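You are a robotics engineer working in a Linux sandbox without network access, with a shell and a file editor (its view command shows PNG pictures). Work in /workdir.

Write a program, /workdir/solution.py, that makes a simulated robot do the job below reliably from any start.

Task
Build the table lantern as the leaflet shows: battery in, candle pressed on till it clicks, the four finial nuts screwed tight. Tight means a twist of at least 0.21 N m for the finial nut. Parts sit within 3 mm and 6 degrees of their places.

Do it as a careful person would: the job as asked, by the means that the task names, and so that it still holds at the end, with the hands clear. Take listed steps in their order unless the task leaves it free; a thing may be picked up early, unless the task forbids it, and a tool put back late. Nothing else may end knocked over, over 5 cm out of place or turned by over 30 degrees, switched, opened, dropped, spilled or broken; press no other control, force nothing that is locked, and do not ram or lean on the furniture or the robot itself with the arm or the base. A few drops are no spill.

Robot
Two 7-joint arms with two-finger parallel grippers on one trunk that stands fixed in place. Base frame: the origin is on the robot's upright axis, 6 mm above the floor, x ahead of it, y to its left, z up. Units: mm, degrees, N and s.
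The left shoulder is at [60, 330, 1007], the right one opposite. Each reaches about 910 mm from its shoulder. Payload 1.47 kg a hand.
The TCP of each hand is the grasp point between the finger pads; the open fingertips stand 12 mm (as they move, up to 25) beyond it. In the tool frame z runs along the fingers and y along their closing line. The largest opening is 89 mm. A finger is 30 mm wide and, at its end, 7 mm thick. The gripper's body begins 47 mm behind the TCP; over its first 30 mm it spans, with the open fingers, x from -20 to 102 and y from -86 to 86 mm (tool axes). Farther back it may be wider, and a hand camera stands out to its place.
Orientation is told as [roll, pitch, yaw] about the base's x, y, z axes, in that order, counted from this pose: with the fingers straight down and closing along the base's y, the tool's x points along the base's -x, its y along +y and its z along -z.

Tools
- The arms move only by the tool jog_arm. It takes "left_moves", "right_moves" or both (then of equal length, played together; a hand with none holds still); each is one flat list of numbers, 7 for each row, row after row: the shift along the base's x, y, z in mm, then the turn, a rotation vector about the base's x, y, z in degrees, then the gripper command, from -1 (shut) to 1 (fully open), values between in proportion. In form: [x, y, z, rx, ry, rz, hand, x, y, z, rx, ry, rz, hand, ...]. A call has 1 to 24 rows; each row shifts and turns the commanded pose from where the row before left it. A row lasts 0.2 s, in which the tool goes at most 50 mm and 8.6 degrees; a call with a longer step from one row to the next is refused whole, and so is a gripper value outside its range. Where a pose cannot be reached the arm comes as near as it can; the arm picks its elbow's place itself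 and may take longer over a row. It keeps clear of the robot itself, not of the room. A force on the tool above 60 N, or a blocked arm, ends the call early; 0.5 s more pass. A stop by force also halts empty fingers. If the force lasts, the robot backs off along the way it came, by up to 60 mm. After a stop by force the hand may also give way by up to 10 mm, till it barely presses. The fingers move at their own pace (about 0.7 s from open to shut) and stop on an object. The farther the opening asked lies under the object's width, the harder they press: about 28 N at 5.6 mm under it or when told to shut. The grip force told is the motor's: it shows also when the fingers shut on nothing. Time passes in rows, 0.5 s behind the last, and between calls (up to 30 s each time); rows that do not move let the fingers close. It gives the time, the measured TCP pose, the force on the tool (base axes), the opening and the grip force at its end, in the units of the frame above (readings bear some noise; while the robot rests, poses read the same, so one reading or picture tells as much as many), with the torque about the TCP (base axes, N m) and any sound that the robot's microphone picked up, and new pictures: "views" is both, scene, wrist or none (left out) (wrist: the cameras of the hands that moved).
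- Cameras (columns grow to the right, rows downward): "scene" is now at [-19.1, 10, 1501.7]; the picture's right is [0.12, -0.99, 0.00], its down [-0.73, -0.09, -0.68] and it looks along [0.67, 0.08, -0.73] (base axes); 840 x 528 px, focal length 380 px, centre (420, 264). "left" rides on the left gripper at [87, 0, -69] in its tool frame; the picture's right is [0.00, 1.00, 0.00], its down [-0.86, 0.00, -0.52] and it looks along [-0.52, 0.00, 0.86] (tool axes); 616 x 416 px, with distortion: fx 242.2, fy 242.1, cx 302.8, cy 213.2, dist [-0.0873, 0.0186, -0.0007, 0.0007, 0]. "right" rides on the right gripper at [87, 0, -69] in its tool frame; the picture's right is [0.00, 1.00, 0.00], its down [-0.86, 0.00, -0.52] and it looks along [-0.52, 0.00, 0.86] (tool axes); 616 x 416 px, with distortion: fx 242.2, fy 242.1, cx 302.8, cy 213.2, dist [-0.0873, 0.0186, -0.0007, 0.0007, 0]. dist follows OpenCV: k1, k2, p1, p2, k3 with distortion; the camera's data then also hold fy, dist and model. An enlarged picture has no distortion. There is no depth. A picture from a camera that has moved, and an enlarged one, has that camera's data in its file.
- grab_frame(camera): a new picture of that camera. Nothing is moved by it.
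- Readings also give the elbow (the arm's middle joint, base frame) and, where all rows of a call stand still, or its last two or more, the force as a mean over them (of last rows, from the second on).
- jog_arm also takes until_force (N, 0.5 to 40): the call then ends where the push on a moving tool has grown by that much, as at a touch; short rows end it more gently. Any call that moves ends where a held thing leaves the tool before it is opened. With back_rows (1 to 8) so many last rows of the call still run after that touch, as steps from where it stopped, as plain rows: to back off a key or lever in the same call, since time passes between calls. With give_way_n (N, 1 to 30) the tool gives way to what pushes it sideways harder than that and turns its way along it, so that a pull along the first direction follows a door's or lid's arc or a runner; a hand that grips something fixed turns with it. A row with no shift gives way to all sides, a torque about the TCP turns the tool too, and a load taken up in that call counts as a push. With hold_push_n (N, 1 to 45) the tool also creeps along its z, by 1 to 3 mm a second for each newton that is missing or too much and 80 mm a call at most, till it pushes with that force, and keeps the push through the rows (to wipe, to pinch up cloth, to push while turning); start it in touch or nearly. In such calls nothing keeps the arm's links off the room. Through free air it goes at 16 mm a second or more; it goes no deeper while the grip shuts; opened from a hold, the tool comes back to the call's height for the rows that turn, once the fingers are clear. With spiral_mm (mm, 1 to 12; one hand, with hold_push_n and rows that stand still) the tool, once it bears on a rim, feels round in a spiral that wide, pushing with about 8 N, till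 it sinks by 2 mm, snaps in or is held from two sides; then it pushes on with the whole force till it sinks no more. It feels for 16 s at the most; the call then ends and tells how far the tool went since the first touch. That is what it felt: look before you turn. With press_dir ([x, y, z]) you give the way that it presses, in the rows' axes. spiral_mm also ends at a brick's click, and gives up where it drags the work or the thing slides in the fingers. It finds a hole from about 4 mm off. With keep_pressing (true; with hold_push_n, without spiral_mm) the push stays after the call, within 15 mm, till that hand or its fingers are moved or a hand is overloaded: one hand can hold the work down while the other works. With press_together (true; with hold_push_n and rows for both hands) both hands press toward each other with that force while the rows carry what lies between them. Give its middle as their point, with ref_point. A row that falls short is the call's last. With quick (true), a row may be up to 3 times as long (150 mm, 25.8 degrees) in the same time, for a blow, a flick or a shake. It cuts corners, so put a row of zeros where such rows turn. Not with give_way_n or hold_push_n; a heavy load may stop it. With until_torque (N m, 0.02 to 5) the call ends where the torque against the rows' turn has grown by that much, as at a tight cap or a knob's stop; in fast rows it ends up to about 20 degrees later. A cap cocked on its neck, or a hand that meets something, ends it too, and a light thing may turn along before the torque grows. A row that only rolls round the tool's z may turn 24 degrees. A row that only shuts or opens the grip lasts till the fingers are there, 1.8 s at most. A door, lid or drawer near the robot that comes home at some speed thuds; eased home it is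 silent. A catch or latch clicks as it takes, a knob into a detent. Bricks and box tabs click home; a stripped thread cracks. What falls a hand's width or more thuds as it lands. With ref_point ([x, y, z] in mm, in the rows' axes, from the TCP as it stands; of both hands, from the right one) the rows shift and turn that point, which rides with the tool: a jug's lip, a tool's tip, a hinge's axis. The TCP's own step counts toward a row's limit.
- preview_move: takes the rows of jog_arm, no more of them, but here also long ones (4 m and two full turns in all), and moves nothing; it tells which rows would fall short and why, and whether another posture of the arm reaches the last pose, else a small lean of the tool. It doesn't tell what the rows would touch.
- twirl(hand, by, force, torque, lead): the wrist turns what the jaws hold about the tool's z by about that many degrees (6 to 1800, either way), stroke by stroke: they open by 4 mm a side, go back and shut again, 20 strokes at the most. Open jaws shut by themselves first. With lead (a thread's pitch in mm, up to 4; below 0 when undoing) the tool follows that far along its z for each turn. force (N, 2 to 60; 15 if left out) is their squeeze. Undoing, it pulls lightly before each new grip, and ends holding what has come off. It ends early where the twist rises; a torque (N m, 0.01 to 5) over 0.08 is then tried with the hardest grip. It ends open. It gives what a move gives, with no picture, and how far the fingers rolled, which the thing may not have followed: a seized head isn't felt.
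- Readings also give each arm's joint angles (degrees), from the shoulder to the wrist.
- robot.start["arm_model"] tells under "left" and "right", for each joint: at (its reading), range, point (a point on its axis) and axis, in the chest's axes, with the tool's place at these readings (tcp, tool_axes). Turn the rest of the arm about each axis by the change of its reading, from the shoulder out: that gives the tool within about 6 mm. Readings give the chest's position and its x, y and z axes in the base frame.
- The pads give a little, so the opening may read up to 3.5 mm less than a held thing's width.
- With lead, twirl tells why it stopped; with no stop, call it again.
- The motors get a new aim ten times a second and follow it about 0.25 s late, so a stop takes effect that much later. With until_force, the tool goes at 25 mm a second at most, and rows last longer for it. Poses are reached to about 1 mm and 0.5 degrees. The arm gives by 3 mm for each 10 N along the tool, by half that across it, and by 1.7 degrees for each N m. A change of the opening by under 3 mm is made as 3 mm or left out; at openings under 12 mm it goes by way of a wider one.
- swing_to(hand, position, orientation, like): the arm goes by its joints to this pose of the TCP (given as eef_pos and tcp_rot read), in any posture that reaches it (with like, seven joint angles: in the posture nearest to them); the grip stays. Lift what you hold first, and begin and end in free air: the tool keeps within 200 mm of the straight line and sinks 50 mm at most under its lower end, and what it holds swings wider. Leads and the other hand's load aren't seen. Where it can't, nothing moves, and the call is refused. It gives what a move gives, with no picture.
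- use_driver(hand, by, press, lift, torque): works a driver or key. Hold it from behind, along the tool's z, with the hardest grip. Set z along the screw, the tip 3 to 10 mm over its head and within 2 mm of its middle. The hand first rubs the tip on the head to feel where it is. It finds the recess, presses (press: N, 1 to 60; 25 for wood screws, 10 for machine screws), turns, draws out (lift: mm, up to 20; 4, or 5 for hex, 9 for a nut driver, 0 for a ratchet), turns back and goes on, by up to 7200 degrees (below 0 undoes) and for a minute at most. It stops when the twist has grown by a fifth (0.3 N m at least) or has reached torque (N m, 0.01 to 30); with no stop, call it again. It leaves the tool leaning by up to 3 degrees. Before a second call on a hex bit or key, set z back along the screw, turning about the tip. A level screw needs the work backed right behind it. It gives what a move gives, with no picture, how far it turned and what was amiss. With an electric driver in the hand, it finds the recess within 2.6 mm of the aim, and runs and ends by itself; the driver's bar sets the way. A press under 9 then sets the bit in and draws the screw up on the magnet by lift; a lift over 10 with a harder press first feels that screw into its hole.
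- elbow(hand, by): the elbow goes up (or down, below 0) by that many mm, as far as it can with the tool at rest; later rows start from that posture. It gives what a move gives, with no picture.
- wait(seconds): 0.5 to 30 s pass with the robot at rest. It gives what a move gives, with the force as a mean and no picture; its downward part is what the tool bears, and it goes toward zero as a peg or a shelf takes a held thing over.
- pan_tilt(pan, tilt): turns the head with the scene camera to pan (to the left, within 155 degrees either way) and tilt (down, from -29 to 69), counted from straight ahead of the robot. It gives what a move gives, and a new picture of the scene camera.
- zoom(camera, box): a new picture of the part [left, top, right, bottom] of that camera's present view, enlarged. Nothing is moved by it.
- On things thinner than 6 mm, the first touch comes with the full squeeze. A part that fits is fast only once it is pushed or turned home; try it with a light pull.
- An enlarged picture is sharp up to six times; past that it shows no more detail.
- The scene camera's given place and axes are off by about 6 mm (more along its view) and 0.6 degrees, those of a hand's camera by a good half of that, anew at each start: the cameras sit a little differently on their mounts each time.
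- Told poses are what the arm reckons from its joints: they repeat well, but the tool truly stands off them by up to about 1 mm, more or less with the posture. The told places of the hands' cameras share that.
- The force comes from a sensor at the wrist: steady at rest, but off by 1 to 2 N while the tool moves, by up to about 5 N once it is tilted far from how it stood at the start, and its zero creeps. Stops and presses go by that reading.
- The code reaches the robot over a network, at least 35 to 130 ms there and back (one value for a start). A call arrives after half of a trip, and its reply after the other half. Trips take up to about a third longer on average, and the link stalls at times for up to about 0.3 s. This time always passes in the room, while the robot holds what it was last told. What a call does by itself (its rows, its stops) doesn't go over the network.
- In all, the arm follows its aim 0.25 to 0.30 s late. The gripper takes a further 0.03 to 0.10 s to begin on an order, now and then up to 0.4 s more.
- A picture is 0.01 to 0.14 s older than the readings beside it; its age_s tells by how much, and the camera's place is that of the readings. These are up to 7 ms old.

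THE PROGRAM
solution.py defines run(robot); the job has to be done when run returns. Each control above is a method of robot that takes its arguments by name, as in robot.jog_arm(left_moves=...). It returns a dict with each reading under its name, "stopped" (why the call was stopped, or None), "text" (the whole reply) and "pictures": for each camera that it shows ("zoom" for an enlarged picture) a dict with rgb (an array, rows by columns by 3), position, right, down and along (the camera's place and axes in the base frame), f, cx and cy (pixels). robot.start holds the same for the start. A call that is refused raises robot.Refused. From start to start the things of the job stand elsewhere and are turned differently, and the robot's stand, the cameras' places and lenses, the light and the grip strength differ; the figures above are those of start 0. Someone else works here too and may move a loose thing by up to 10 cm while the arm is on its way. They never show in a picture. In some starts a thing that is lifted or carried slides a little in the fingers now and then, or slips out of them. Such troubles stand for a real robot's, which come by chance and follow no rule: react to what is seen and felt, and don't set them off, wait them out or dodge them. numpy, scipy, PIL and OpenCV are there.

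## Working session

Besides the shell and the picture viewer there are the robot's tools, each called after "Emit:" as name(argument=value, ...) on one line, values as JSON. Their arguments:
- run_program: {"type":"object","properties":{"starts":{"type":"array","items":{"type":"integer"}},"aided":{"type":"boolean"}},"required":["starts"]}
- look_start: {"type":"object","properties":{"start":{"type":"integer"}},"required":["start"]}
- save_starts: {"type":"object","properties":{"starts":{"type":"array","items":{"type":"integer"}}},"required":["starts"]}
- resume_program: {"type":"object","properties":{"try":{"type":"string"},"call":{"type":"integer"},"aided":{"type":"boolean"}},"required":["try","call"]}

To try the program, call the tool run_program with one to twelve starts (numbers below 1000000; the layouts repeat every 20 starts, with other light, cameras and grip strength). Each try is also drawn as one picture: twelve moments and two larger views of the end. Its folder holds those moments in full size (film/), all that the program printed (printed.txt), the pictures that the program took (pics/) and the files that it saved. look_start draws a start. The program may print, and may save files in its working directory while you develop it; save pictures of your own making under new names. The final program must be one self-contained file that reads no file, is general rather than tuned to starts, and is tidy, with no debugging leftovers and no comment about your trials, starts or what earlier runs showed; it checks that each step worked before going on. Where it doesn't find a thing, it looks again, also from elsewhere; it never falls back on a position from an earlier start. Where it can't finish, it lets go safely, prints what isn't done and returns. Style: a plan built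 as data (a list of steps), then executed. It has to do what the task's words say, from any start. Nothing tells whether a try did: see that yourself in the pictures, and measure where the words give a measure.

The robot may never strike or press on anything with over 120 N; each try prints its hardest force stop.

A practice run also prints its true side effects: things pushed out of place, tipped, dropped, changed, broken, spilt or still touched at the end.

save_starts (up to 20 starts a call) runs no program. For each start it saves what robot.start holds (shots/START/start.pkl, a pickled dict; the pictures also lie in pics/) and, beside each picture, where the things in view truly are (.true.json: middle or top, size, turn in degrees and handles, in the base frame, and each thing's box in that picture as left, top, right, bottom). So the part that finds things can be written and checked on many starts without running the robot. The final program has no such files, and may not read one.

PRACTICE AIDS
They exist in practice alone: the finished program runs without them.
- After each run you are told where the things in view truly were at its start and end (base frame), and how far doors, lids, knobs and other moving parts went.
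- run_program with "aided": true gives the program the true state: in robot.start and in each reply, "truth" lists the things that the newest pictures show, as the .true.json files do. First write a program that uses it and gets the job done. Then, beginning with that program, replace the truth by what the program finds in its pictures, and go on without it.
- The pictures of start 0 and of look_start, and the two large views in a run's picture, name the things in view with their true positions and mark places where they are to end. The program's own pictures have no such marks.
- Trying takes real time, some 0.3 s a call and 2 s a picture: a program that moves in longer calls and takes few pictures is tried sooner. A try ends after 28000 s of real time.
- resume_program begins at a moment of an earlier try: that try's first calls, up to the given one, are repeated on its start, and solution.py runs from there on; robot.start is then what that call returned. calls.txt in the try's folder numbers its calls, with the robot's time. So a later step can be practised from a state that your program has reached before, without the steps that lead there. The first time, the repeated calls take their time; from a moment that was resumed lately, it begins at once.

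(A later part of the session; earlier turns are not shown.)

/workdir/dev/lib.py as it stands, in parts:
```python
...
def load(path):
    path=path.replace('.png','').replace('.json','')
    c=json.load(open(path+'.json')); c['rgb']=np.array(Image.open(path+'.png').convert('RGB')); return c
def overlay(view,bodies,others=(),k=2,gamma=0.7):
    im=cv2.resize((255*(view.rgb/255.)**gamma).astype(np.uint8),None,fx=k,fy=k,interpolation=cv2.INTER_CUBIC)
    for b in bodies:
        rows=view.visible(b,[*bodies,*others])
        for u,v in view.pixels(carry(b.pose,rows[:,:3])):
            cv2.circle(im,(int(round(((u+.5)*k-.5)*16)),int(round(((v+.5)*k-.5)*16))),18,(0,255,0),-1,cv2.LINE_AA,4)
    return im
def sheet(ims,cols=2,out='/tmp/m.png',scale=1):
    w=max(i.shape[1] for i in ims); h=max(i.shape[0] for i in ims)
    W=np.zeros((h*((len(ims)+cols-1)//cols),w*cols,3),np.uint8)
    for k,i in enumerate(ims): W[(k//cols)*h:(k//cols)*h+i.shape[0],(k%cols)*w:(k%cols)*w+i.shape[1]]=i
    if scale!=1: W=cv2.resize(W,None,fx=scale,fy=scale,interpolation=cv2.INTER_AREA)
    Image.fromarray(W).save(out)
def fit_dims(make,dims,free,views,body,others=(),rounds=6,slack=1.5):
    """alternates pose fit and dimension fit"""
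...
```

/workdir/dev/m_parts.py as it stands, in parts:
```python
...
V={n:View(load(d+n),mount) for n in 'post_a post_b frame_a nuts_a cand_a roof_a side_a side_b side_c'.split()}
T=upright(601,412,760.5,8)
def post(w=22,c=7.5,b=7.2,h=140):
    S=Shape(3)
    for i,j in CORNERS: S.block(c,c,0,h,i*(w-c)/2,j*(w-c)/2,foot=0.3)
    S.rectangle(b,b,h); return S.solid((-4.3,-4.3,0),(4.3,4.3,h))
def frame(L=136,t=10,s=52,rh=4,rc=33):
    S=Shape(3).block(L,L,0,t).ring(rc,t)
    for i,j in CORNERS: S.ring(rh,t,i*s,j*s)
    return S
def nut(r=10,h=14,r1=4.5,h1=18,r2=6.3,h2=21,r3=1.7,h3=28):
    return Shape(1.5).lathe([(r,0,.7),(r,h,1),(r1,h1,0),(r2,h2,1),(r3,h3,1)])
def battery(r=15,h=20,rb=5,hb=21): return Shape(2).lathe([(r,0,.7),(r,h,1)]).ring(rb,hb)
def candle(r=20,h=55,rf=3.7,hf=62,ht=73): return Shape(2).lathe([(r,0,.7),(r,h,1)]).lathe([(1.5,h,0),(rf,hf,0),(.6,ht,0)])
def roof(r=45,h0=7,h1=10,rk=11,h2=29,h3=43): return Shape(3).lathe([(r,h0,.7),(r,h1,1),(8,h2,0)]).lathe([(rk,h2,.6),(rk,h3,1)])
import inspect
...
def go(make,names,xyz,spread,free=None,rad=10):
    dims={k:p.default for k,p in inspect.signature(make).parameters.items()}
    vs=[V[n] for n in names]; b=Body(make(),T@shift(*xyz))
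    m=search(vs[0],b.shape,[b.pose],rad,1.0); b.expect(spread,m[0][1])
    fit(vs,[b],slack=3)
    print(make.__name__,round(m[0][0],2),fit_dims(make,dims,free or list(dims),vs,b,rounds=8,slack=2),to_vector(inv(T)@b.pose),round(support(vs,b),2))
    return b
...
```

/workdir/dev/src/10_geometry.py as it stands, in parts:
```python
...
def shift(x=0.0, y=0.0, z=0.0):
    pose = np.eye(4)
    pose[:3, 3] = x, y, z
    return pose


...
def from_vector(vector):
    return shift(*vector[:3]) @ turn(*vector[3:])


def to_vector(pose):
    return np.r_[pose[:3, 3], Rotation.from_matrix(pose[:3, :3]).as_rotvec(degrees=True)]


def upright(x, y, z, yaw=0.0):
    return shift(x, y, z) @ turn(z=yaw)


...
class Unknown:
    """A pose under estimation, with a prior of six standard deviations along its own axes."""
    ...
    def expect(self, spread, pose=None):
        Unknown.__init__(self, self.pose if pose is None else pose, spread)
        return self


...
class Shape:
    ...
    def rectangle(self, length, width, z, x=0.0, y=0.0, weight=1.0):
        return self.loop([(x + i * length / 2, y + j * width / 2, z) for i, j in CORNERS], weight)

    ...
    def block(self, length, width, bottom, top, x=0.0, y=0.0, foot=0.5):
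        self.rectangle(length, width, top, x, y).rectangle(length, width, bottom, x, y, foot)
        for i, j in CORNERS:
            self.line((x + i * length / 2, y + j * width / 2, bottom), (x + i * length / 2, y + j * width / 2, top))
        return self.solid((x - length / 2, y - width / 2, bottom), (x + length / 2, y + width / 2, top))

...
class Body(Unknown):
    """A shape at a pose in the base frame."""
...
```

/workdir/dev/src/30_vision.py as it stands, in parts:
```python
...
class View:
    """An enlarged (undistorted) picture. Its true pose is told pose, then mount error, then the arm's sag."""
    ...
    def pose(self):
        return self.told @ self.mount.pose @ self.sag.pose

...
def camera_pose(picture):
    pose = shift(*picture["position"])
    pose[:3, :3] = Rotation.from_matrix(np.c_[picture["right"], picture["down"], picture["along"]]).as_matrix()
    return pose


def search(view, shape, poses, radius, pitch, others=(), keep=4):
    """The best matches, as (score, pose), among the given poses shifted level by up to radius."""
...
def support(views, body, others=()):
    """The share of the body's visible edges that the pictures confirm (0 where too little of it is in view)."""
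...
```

View /tmp/m.png

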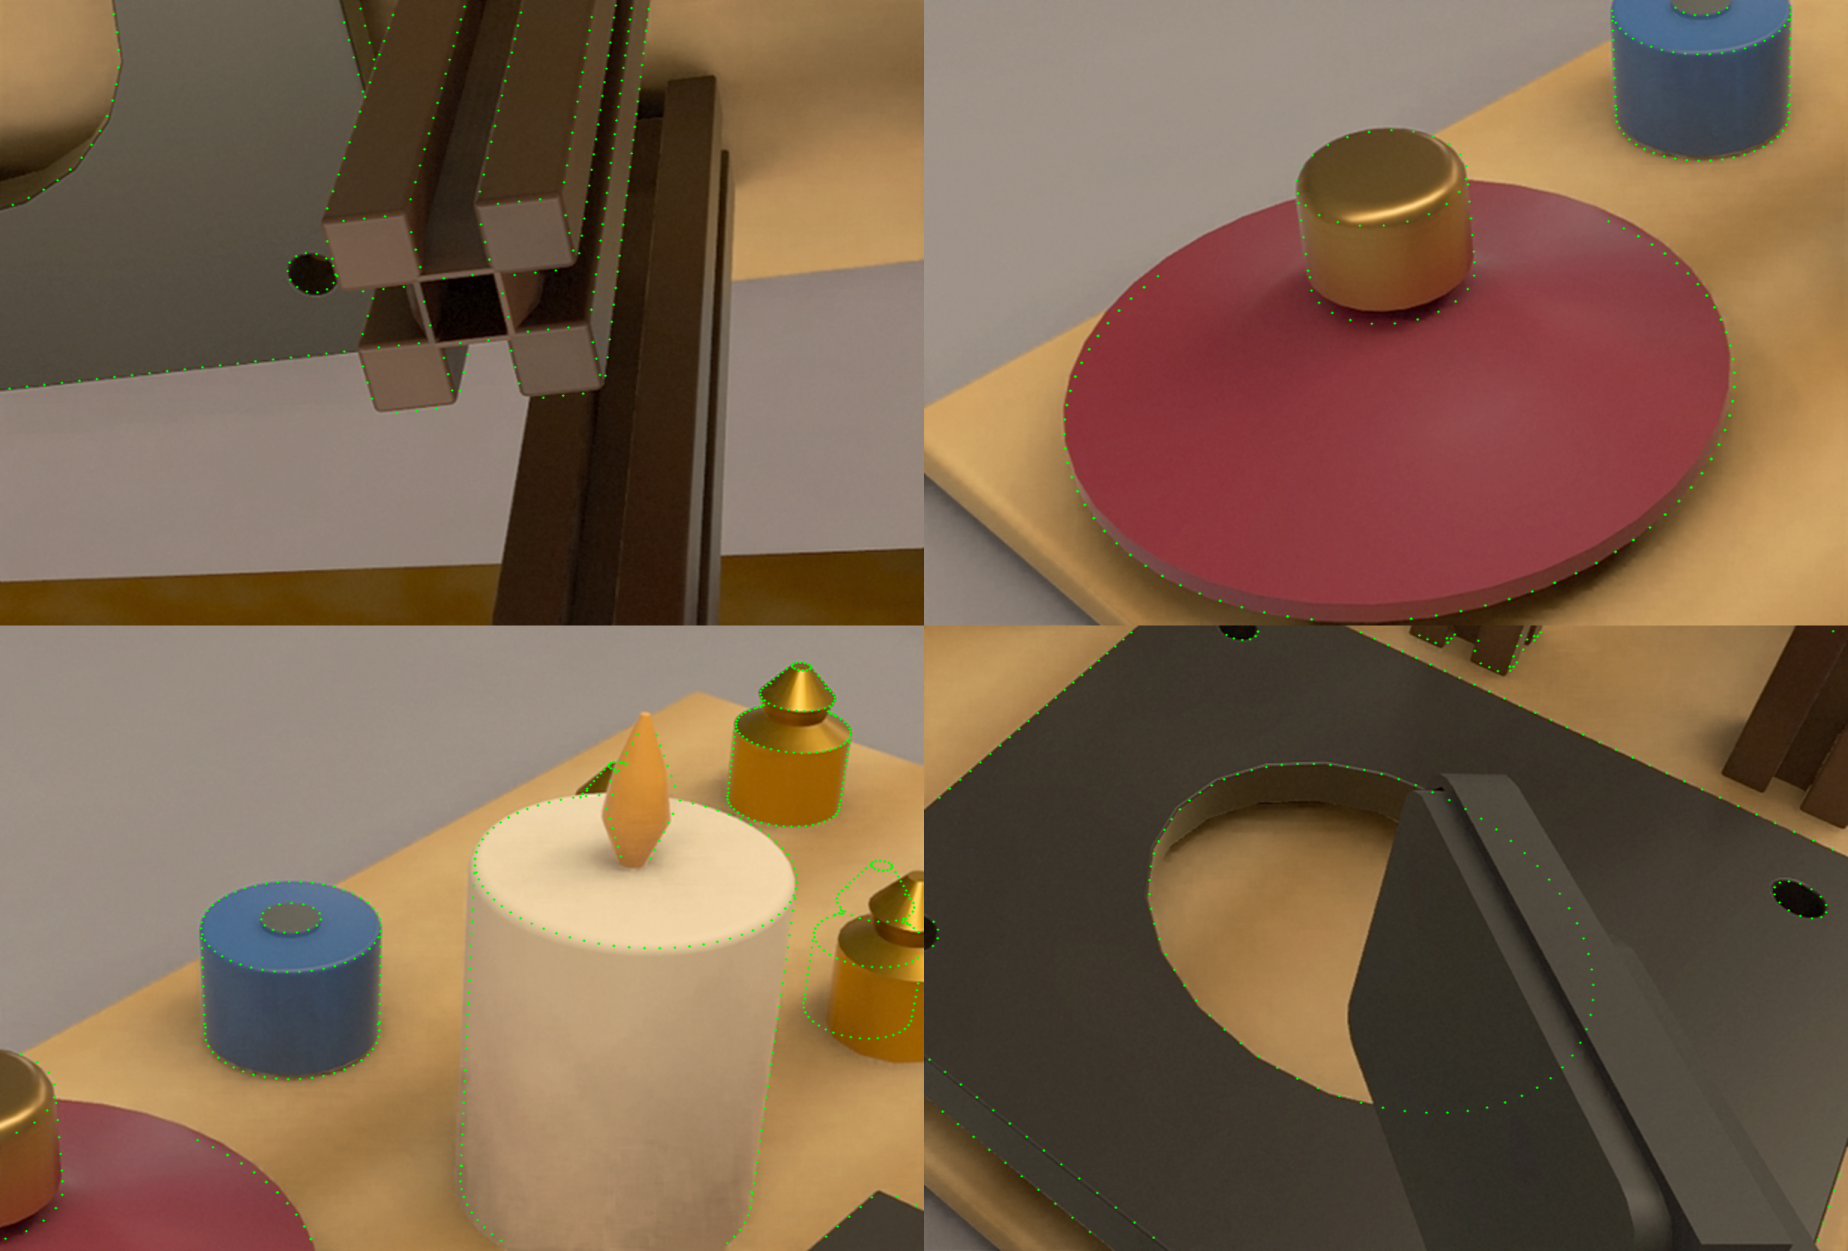

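```bash
cd /workdir/dev; python3 - <<'EOF'
s=open('m_parts.py').read()
s=s[:s.index("p1=go(")].replace("T=upright(601,412,760.5,8)","T=upright(601,412,759.8,8)").replace("def nut(r=10,h=14,r1=4.5,h1=18,r2=6.3,h2=21,r3=1.7,h3=28)","def nut(r=11,h=15,r1=6,h1=19,r2=7.2,h2=22,r3=1.9,h3=28)").replace("def candle(r=20,h=55,rf=3.7,hf=62,ht=73)","def candle(r=22.3,h=54,rf=4.5,hf=61,ht=76)").replace("def roof(r=45,h0=7,h1=10,rk=11,h2=29,h3=43)","def roof(r=45,h0=7.5,h1=11,rk=11,h2=29,h3=43)")
s+='''
al=[go(nut,['nuts_a','side_b','cand_a'],(160,-193,0),r),go(nut,['nuts_a','side_b','cand_a'],(100,-193,0),r),go(nut,['nuts_a','cand_a'],(160,-133,0),r,['r','r2','r3']),go(nut,['nuts_a','cand_a'],(100,-133,0),r,['r','r2','r3'])]
al+=[go(candle,['cand_a','side_b'],(110,-63,0),r), go(roof,['roof_a','side_a','cand_a'],(150,24,0),r)]
ims=[overlay(V[k],al) for k in ('nuts_a','side_a','side_b')]
d='../runs/010_start7/'
V.update({n:View(load(d+n),Unknown()) for n in 'rack0_all rack1_all rack2_all rack0_near rack1_near rack2_near'.split()})
def rack(L=225,W=250,t=10,sp=50,sl=91,st=5,sh=36,ph=99,ys=62,yp=-62,rw=6,rg=6.5,rh=8,rl=230,x0=0,y0=0):
    S=Shape(4).block(L,W,-t,0,x0,y0)
    for i in range(4):
        x=(i-1.5)*sp
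        S.block(st,sl,0,sh,x,ys,0).block(st,sl,0,ph,x,yp,0)
        for sg in (1,-1): S.block(rw,rl,0,rh,x+sg*(rg+rw)/2,0,0.3)
    return S
b=Body(rack(),upright(665,-228,760,-11),[10,10,5,0,0,3]); vs=[V[n] for n in V if 'rack' in n]
m=Unknown(spread=[3,3,3,.4,.4,.4])
for v in vs: v.mount=m
fit(vs,[b],slack=6)
dims={k:p.default for k,p in inspect.signature(rack).parameters.items()}
print(fit_dims(rack,dims,list(dims),vs,b,rounds=10,slack=6),to_vector(b.pose),to_vector(m.pose),support(vs,b))
ims.append(overlay(V['rack1_all'],[b]))
sheet(ims,2,scale=0.7)
def tray(L=273,W=298,t=10): return Shape(4).block(L,W,-t,0)
sm=Unknown(spread=[5,5,6,.5,.5,.5]); v=View(load('../runs/003_start7/pics/006_zoom'),sm)
ps=[Body(post(),T@shift(x,y,0)) for x in (18.5,-46.5) for y in (-108,-173)]+[Body(frame(rc=34.5,rh=3.8),T@shift(0,0,8))]
sm.pose=from_vector([0,0,0,0,0,0]); mm=search(v,ps[-1].shape,[ps[-1].pose],20,1.5)[0][1]; 
off=ps[-1].pose[:3,3]-mm[:3,3]; sm.pose=shift(*(v.told[:3,:3].T@off)); fit([v],ps,slack=4); print(to_vector(sm.pose)); sm.expect([0]*6)
t=Body(tray(),T@shift(58,-72,0),[10,10,0,0,0,1]); fit([v],[t],ps,slack=6)
print(fit_dims(tray,dict(L=273,W=298,t=10),['L','W','t'],[v],t,ps,rounds=8,slack=5),to_vector(inv(T)@t.pose))
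'''
open('m_parts2.py','w').write(s)
EOF
python3 m_parts2.py
```

```text
nut 0.65 {'r': 11.31, 'h': 15.98, 'r1': 5.97, 'h1': 19.36, 'r2': 7.41, 'h2': 23.0, 'r3': 1.9, 'h3': 29.12} [ 159.44 -193.86   -0.48   -0.     -0.      0.  ] 0.64
nut 0.63 {'r': 11.49, 'h': 15.53, 'r1': 6.36, 'h1': 18.87, 'r2': 7.57, 'h2': 22.68, 'r3': 2.01, 'h3': 28.58} [  98.17 -194.55   -0.1    -0.     -0.      0.  ] 0.87
nut 0.66 {'r': 11.51, 'h': 15, 'r1': 6, 'h1': 19, 'r2': 7.54, 'h2': 22, 'r3': 1.98, 'h3': 28} [ 158.86 -134.47   -0.19   -0.      0.      0.  ] 0.91
nut 0.55 {'r': 11.44, 'h': 15, 'r1': 6, 'h1': 19, 'r2': 7.52, 'h2': 22, 'r3': 2.0, 'h3': 28} [  98.75 -134.07    1.05   -0.     -0.      0.  ] 0.88
candle 0.68 {'r': 22.59, 'h': 55.38, 'rf': 5.24, 'hf': 64.65, 'ht': 79.13} [110.13 -63.73  -0.93  -0.    -0.     0.  ] 0.63
roof 0.81 {'r': 45.31, 'h0': 8.89, 'h1': 10.42, 'rk': 10.84, 'h2': 27.84, 'h3': 43.08} [149.79  23.93  -0.4   -0.     0.     0.  ] 0.68
{'L': 220.63, 'W': 251.84, 't': 10.0, 'sp': 48.18, 'sl': 91.73, 'st': 0.24, 'sh': 39.54, 'ph': 95.6, 'ys': 61.4, 'yp': -63.99, 'rw': 3.42, 'rg': 0.82, 'rh': 10.19, 'rl': 229.12, 'x0': 0.36, 'y0': -1.29} [ 665.27 -226.57  753.68   -0.     -0.     -9.94] [-5.69 -5.57 -1.94 -0.04  0.41 -0.78] 0.5266901405998347
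[ 1.76  6.08  2.28  1.01  0.39 -0.7 ]
{'L': 276.73, 'W': 299.35, 't': 0.0} [ 57.62 -78.1   -0.     0.    -0.    -0.08]
```

View /tmp/m.png

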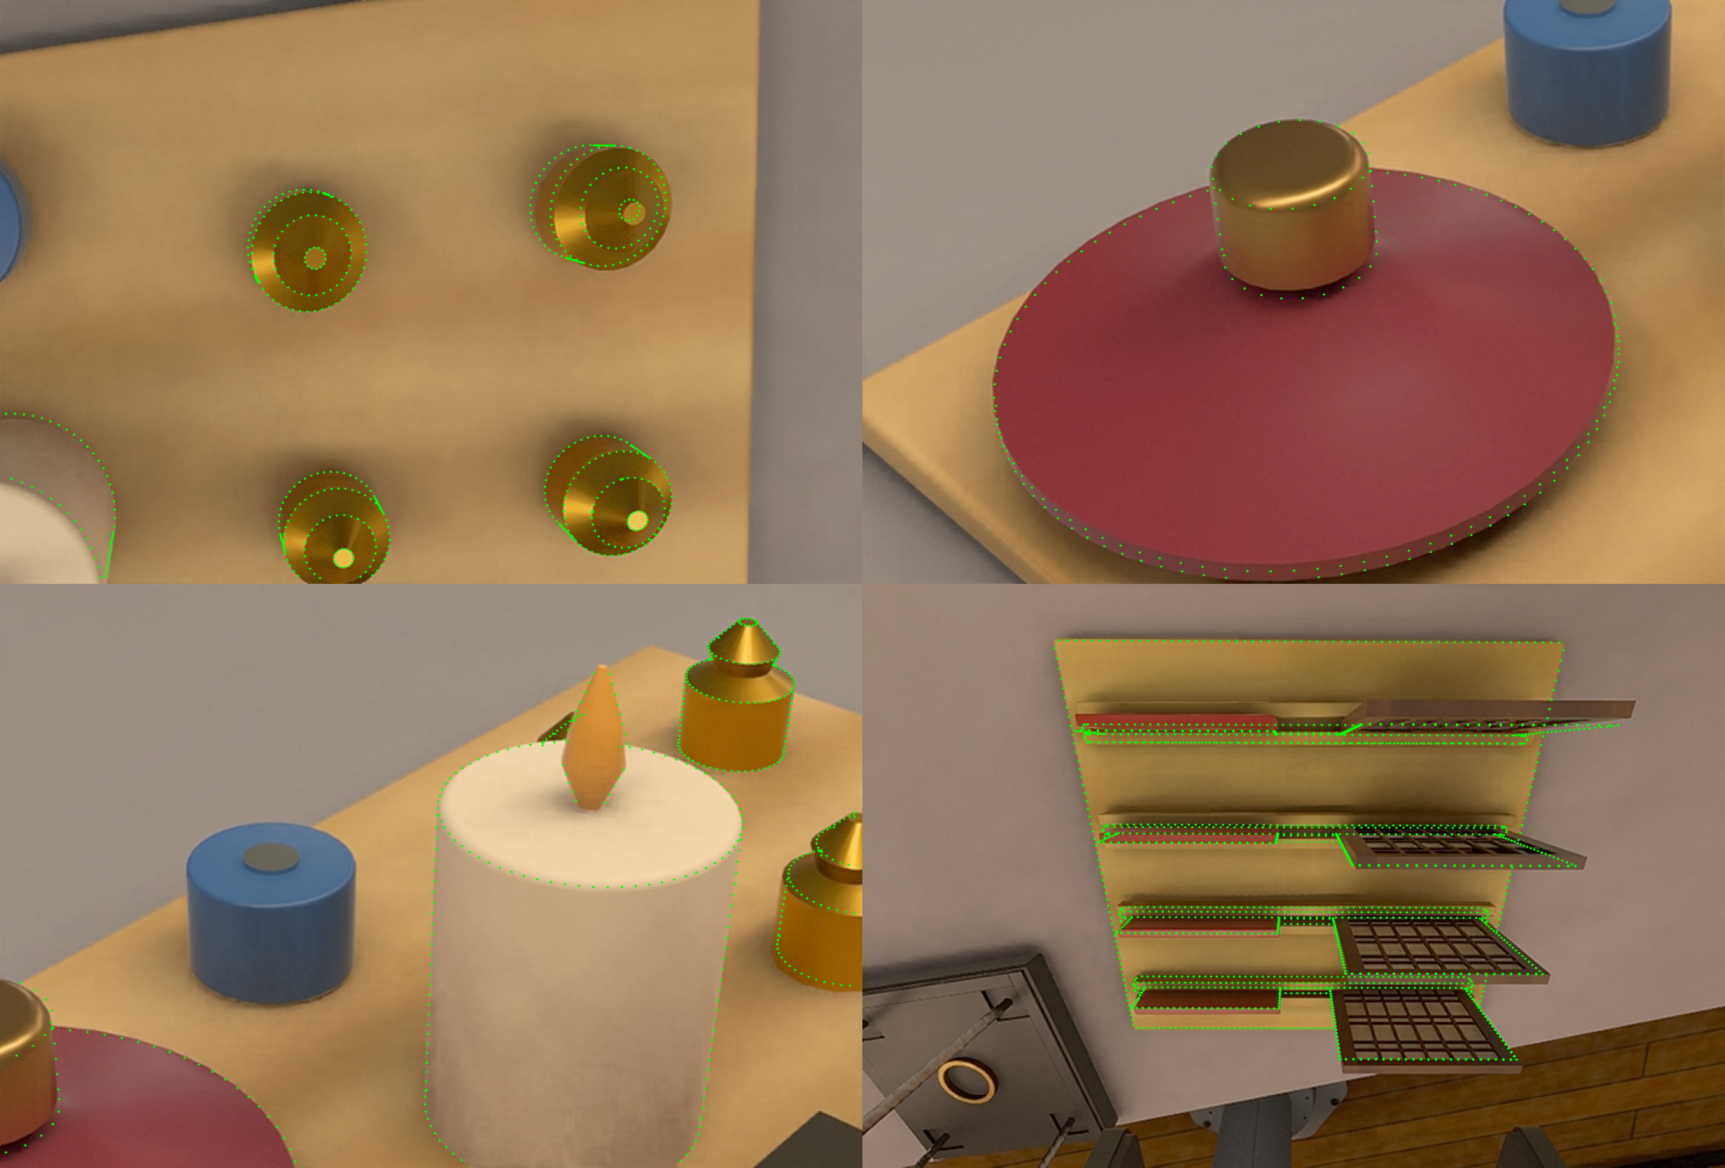

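```bash
cd /workdir/dev; cat > m_rack.py <<'EOF'
from lib import *
d='../runs/010_start7/'
m=Unknown(spread=[3,3,3,.4,.4,.4])
V={n:View(load(d+n),m) for n in 'rack0_all rack1_all rack2_all rack0_near rack1_near rack2_near'.split()}
vs=list(V.values())
def boards(L=220,W=250,ys=62,yp=-62):
    S=Shape(4).rectangle(L,W,0)
    for i in range(4):
        x=(i-1.5)*50
        S.block(5,91,9,36,x,ys,0).block(5,91,9,99,x,yp,0)
    return S
b=Body(boards(),upright(665,-228,760,-11),[3,3,1,0,0,1])
fit(vs[:3],[b],slack=2.5); fit(vs,[b],slack=1.5)
print(to_vector(b.pose),to_vector(m.pose),support(vs,b))
print(fit_dims(boards,dict(L=220,W=250,ys=62,yp=-62),['L','W','ys','yp'],vs,b,rounds=6,slack=1.5),to_vector(b.pose),to_vector(m.pose),support(vs,b))
m.expect([0]*6)
def rails(rw=6,rg=6.5,rh=10,rl=226):
    S=Shape(4)
    for i in range(4):
        for sg in (1,-1): S.block(rw,rl,0,rh,(i-1.5)*50+sg*(rg+rw)/2,0,0.3)
    return S
r=Body(rails(),b.pose,[.01,.01,.01,0,0,0])
print(fit_dims(rails,dict(rw=6,rg=6.5,rh=10,rl=226),['rw','rg','rh','rl'],vs,r,[b],rounds=6,slack=1.2),to_vector(r.pose),support(vs,r,[b]))
sheet([overlay(V[k],[b,r]) for k in ('rack1_all','rack0_near')],2,scale=0.75)
EOF
python3 m_rack.py; cd ..; python3 - <<'EOF'
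import pickle,numpy as np,sys
sys.path.insert(0,'dev')
from lib import *
for i in range(0,20,3):
    s=pickle.load(open(f'shots/{i}/start.pkl','rb'))
    for h in ('left','right'):
        T=shift(*s[h+'_eef_pos']); T[:3,:3]=Rotation.from_euler('xyz',s[h+'_tcp_rot'],degrees=True).as_matrix()@np.diag([-1.,1,-1])
        p=s['pictures'][h]; M=inv(T)@camera_pose(p); print(i,h,M[:3,3],np.round(M[:3,2],4).tolist(),np.round(M[:3,0],4).tolist(),p['f'],p['cx'],p['cy'],p['rgb'].shape)
    p=s['pictures']['scene']; print('   ',p['position'],p['f'],p['cx'],p['rgb'].shape)
EOF
```

```text
[ 668.   -229.15  759.69    0.      0.     -8.68] [-6.37  1.8  -1.9   0.86  1.05 -1.8 ] 0.5789904702087494
{'L': 217.87, 'W': 248.17, 'ys': 60.84, 'yp': -63.01} [ 668.3  -228.25  759.88    0.      0.     -8.23] [-7.37  1.19 -2.05  0.74  1.34 -2.15] 0.6096028853435534
{'rw': 4.88, 'rg': 7.79, 'rh': 13.4, 'rl': 225.66} [ 668.35 -228.09  759.65    0.      0.     -8.23] 0.5098957949529606
0 left [ 87.1   0.3 -69. ] [-0.5185, -0.0009, 0.8551] [-0.0014, 1.0, 0.0002] 242.2 302.8 213.2 (416, 616, 3)
0 right [ 86.8  -0.2 -70.4] [-0.5186, 0.0005, 0.855] [-0.001, 1.0, -0.0012] 242.2 302.8 213.2 (416, 616, 3)
    [ -19.1   10.  1501.7] 380.4 420.0 (528, 840, 3)
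3 left [ 86.9   0.  -69.2] [-0.5175, 0.0007, 0.8557] [0.003, 1.0, 0.001] 242.2 302.8 213.2 (416, 616, 3)
3 right [ 86.8    0.18 -70.6 ] [-0.517, 0.0013, 0.856] [0.0026, 1.0, -0.0] 242.2 302.8 213.2 (416, 616, 3)
    [ -18.1    5.9 1502.7] 359.5 420.0 (528, 840, 3)
6 left [ 87.1  -0.4 -68.7] [-0.5184, -0.0005, 0.8551] [-0.0005, 1.0, 0.0003] 242.2 302.8 213.2 (416, 616, 3)
6 right [ 86.9   0.1 -70.2] [-0.5186, -0.0005, 0.855] [-0.0, 1.0, 0.0006] 242.2 302.8 213.2 (416, 616, 3)
    [ -12.8   -3.3 1511.9] 398.1 420.0 (528, 840, 3)
9 left [ 86.8   -0.38 -68.9 ] [-0.5185, 0.0025, 0.8551] [0.0011, 1.0, -0.0023] 242.2 302.8 213.2 (416, 616, 3)
9 right [ 88.3   0.4 -69.6] [-0.5178, 0.0023, 0.8555] [0.0004, 1.0, -0.0024] 242.2 302.8 213.2 (416, 616, 3)
    [ -14.9    9.8 1508.9] 395.7 420.0 (528, 840, 3)
12 left [ 87.08  -0.23 -68.75] [-0.5163, -0.0011, 0.8564] [-0.0007, 1.0, 0.0008] 242.2 302.8 213.2 (416, 616, 3)
12 right [ 87.    0.4 -70.5] [-0.5154, -0.0012, 0.8569] [-0.0014, 1.0, 0.0005] 242.2 302.8 213.2 (416, 616, 3)
    [ -10.8   -3.1 1516.4] 390.6 420.0 (528, 840, 3)
15 left [ 86.88  -0.18 -68.85] [-0.5161, -0.0012, 0.8565] [-0.0002, 1.0, 0.0013] 242.2 302.8 213.2 (416, 616, 3)
15 right [ 86.92   0.33 -70.25] [-0.5175, -0.0005, 0.8557] [-0.0001, 1.0, 0.0005] 242.2 302.8 213.2 (416, 616, 3)
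    [ -16.7    1.3 1504.6] 334.7 420.0 (528, 840, 3)
18 left [ 86.8  -0.2 -68.8] [-0.5179, 0.0009, 0.8554] [0.0012, 1.0, -0.0003] 242.2 302.8 213.2 (416, 616, 3)
18 right [ 86.6    0.02 -70.5 ] [-0.5175, 0.0012, 0.8557] [0.0019, 1.0, -0.0002] 242.2 302.8 213.2 (416, 616, 3)
    [  -8.4   -0.9 1522.4] 315.4 420.0 (528, 840, 3)
```

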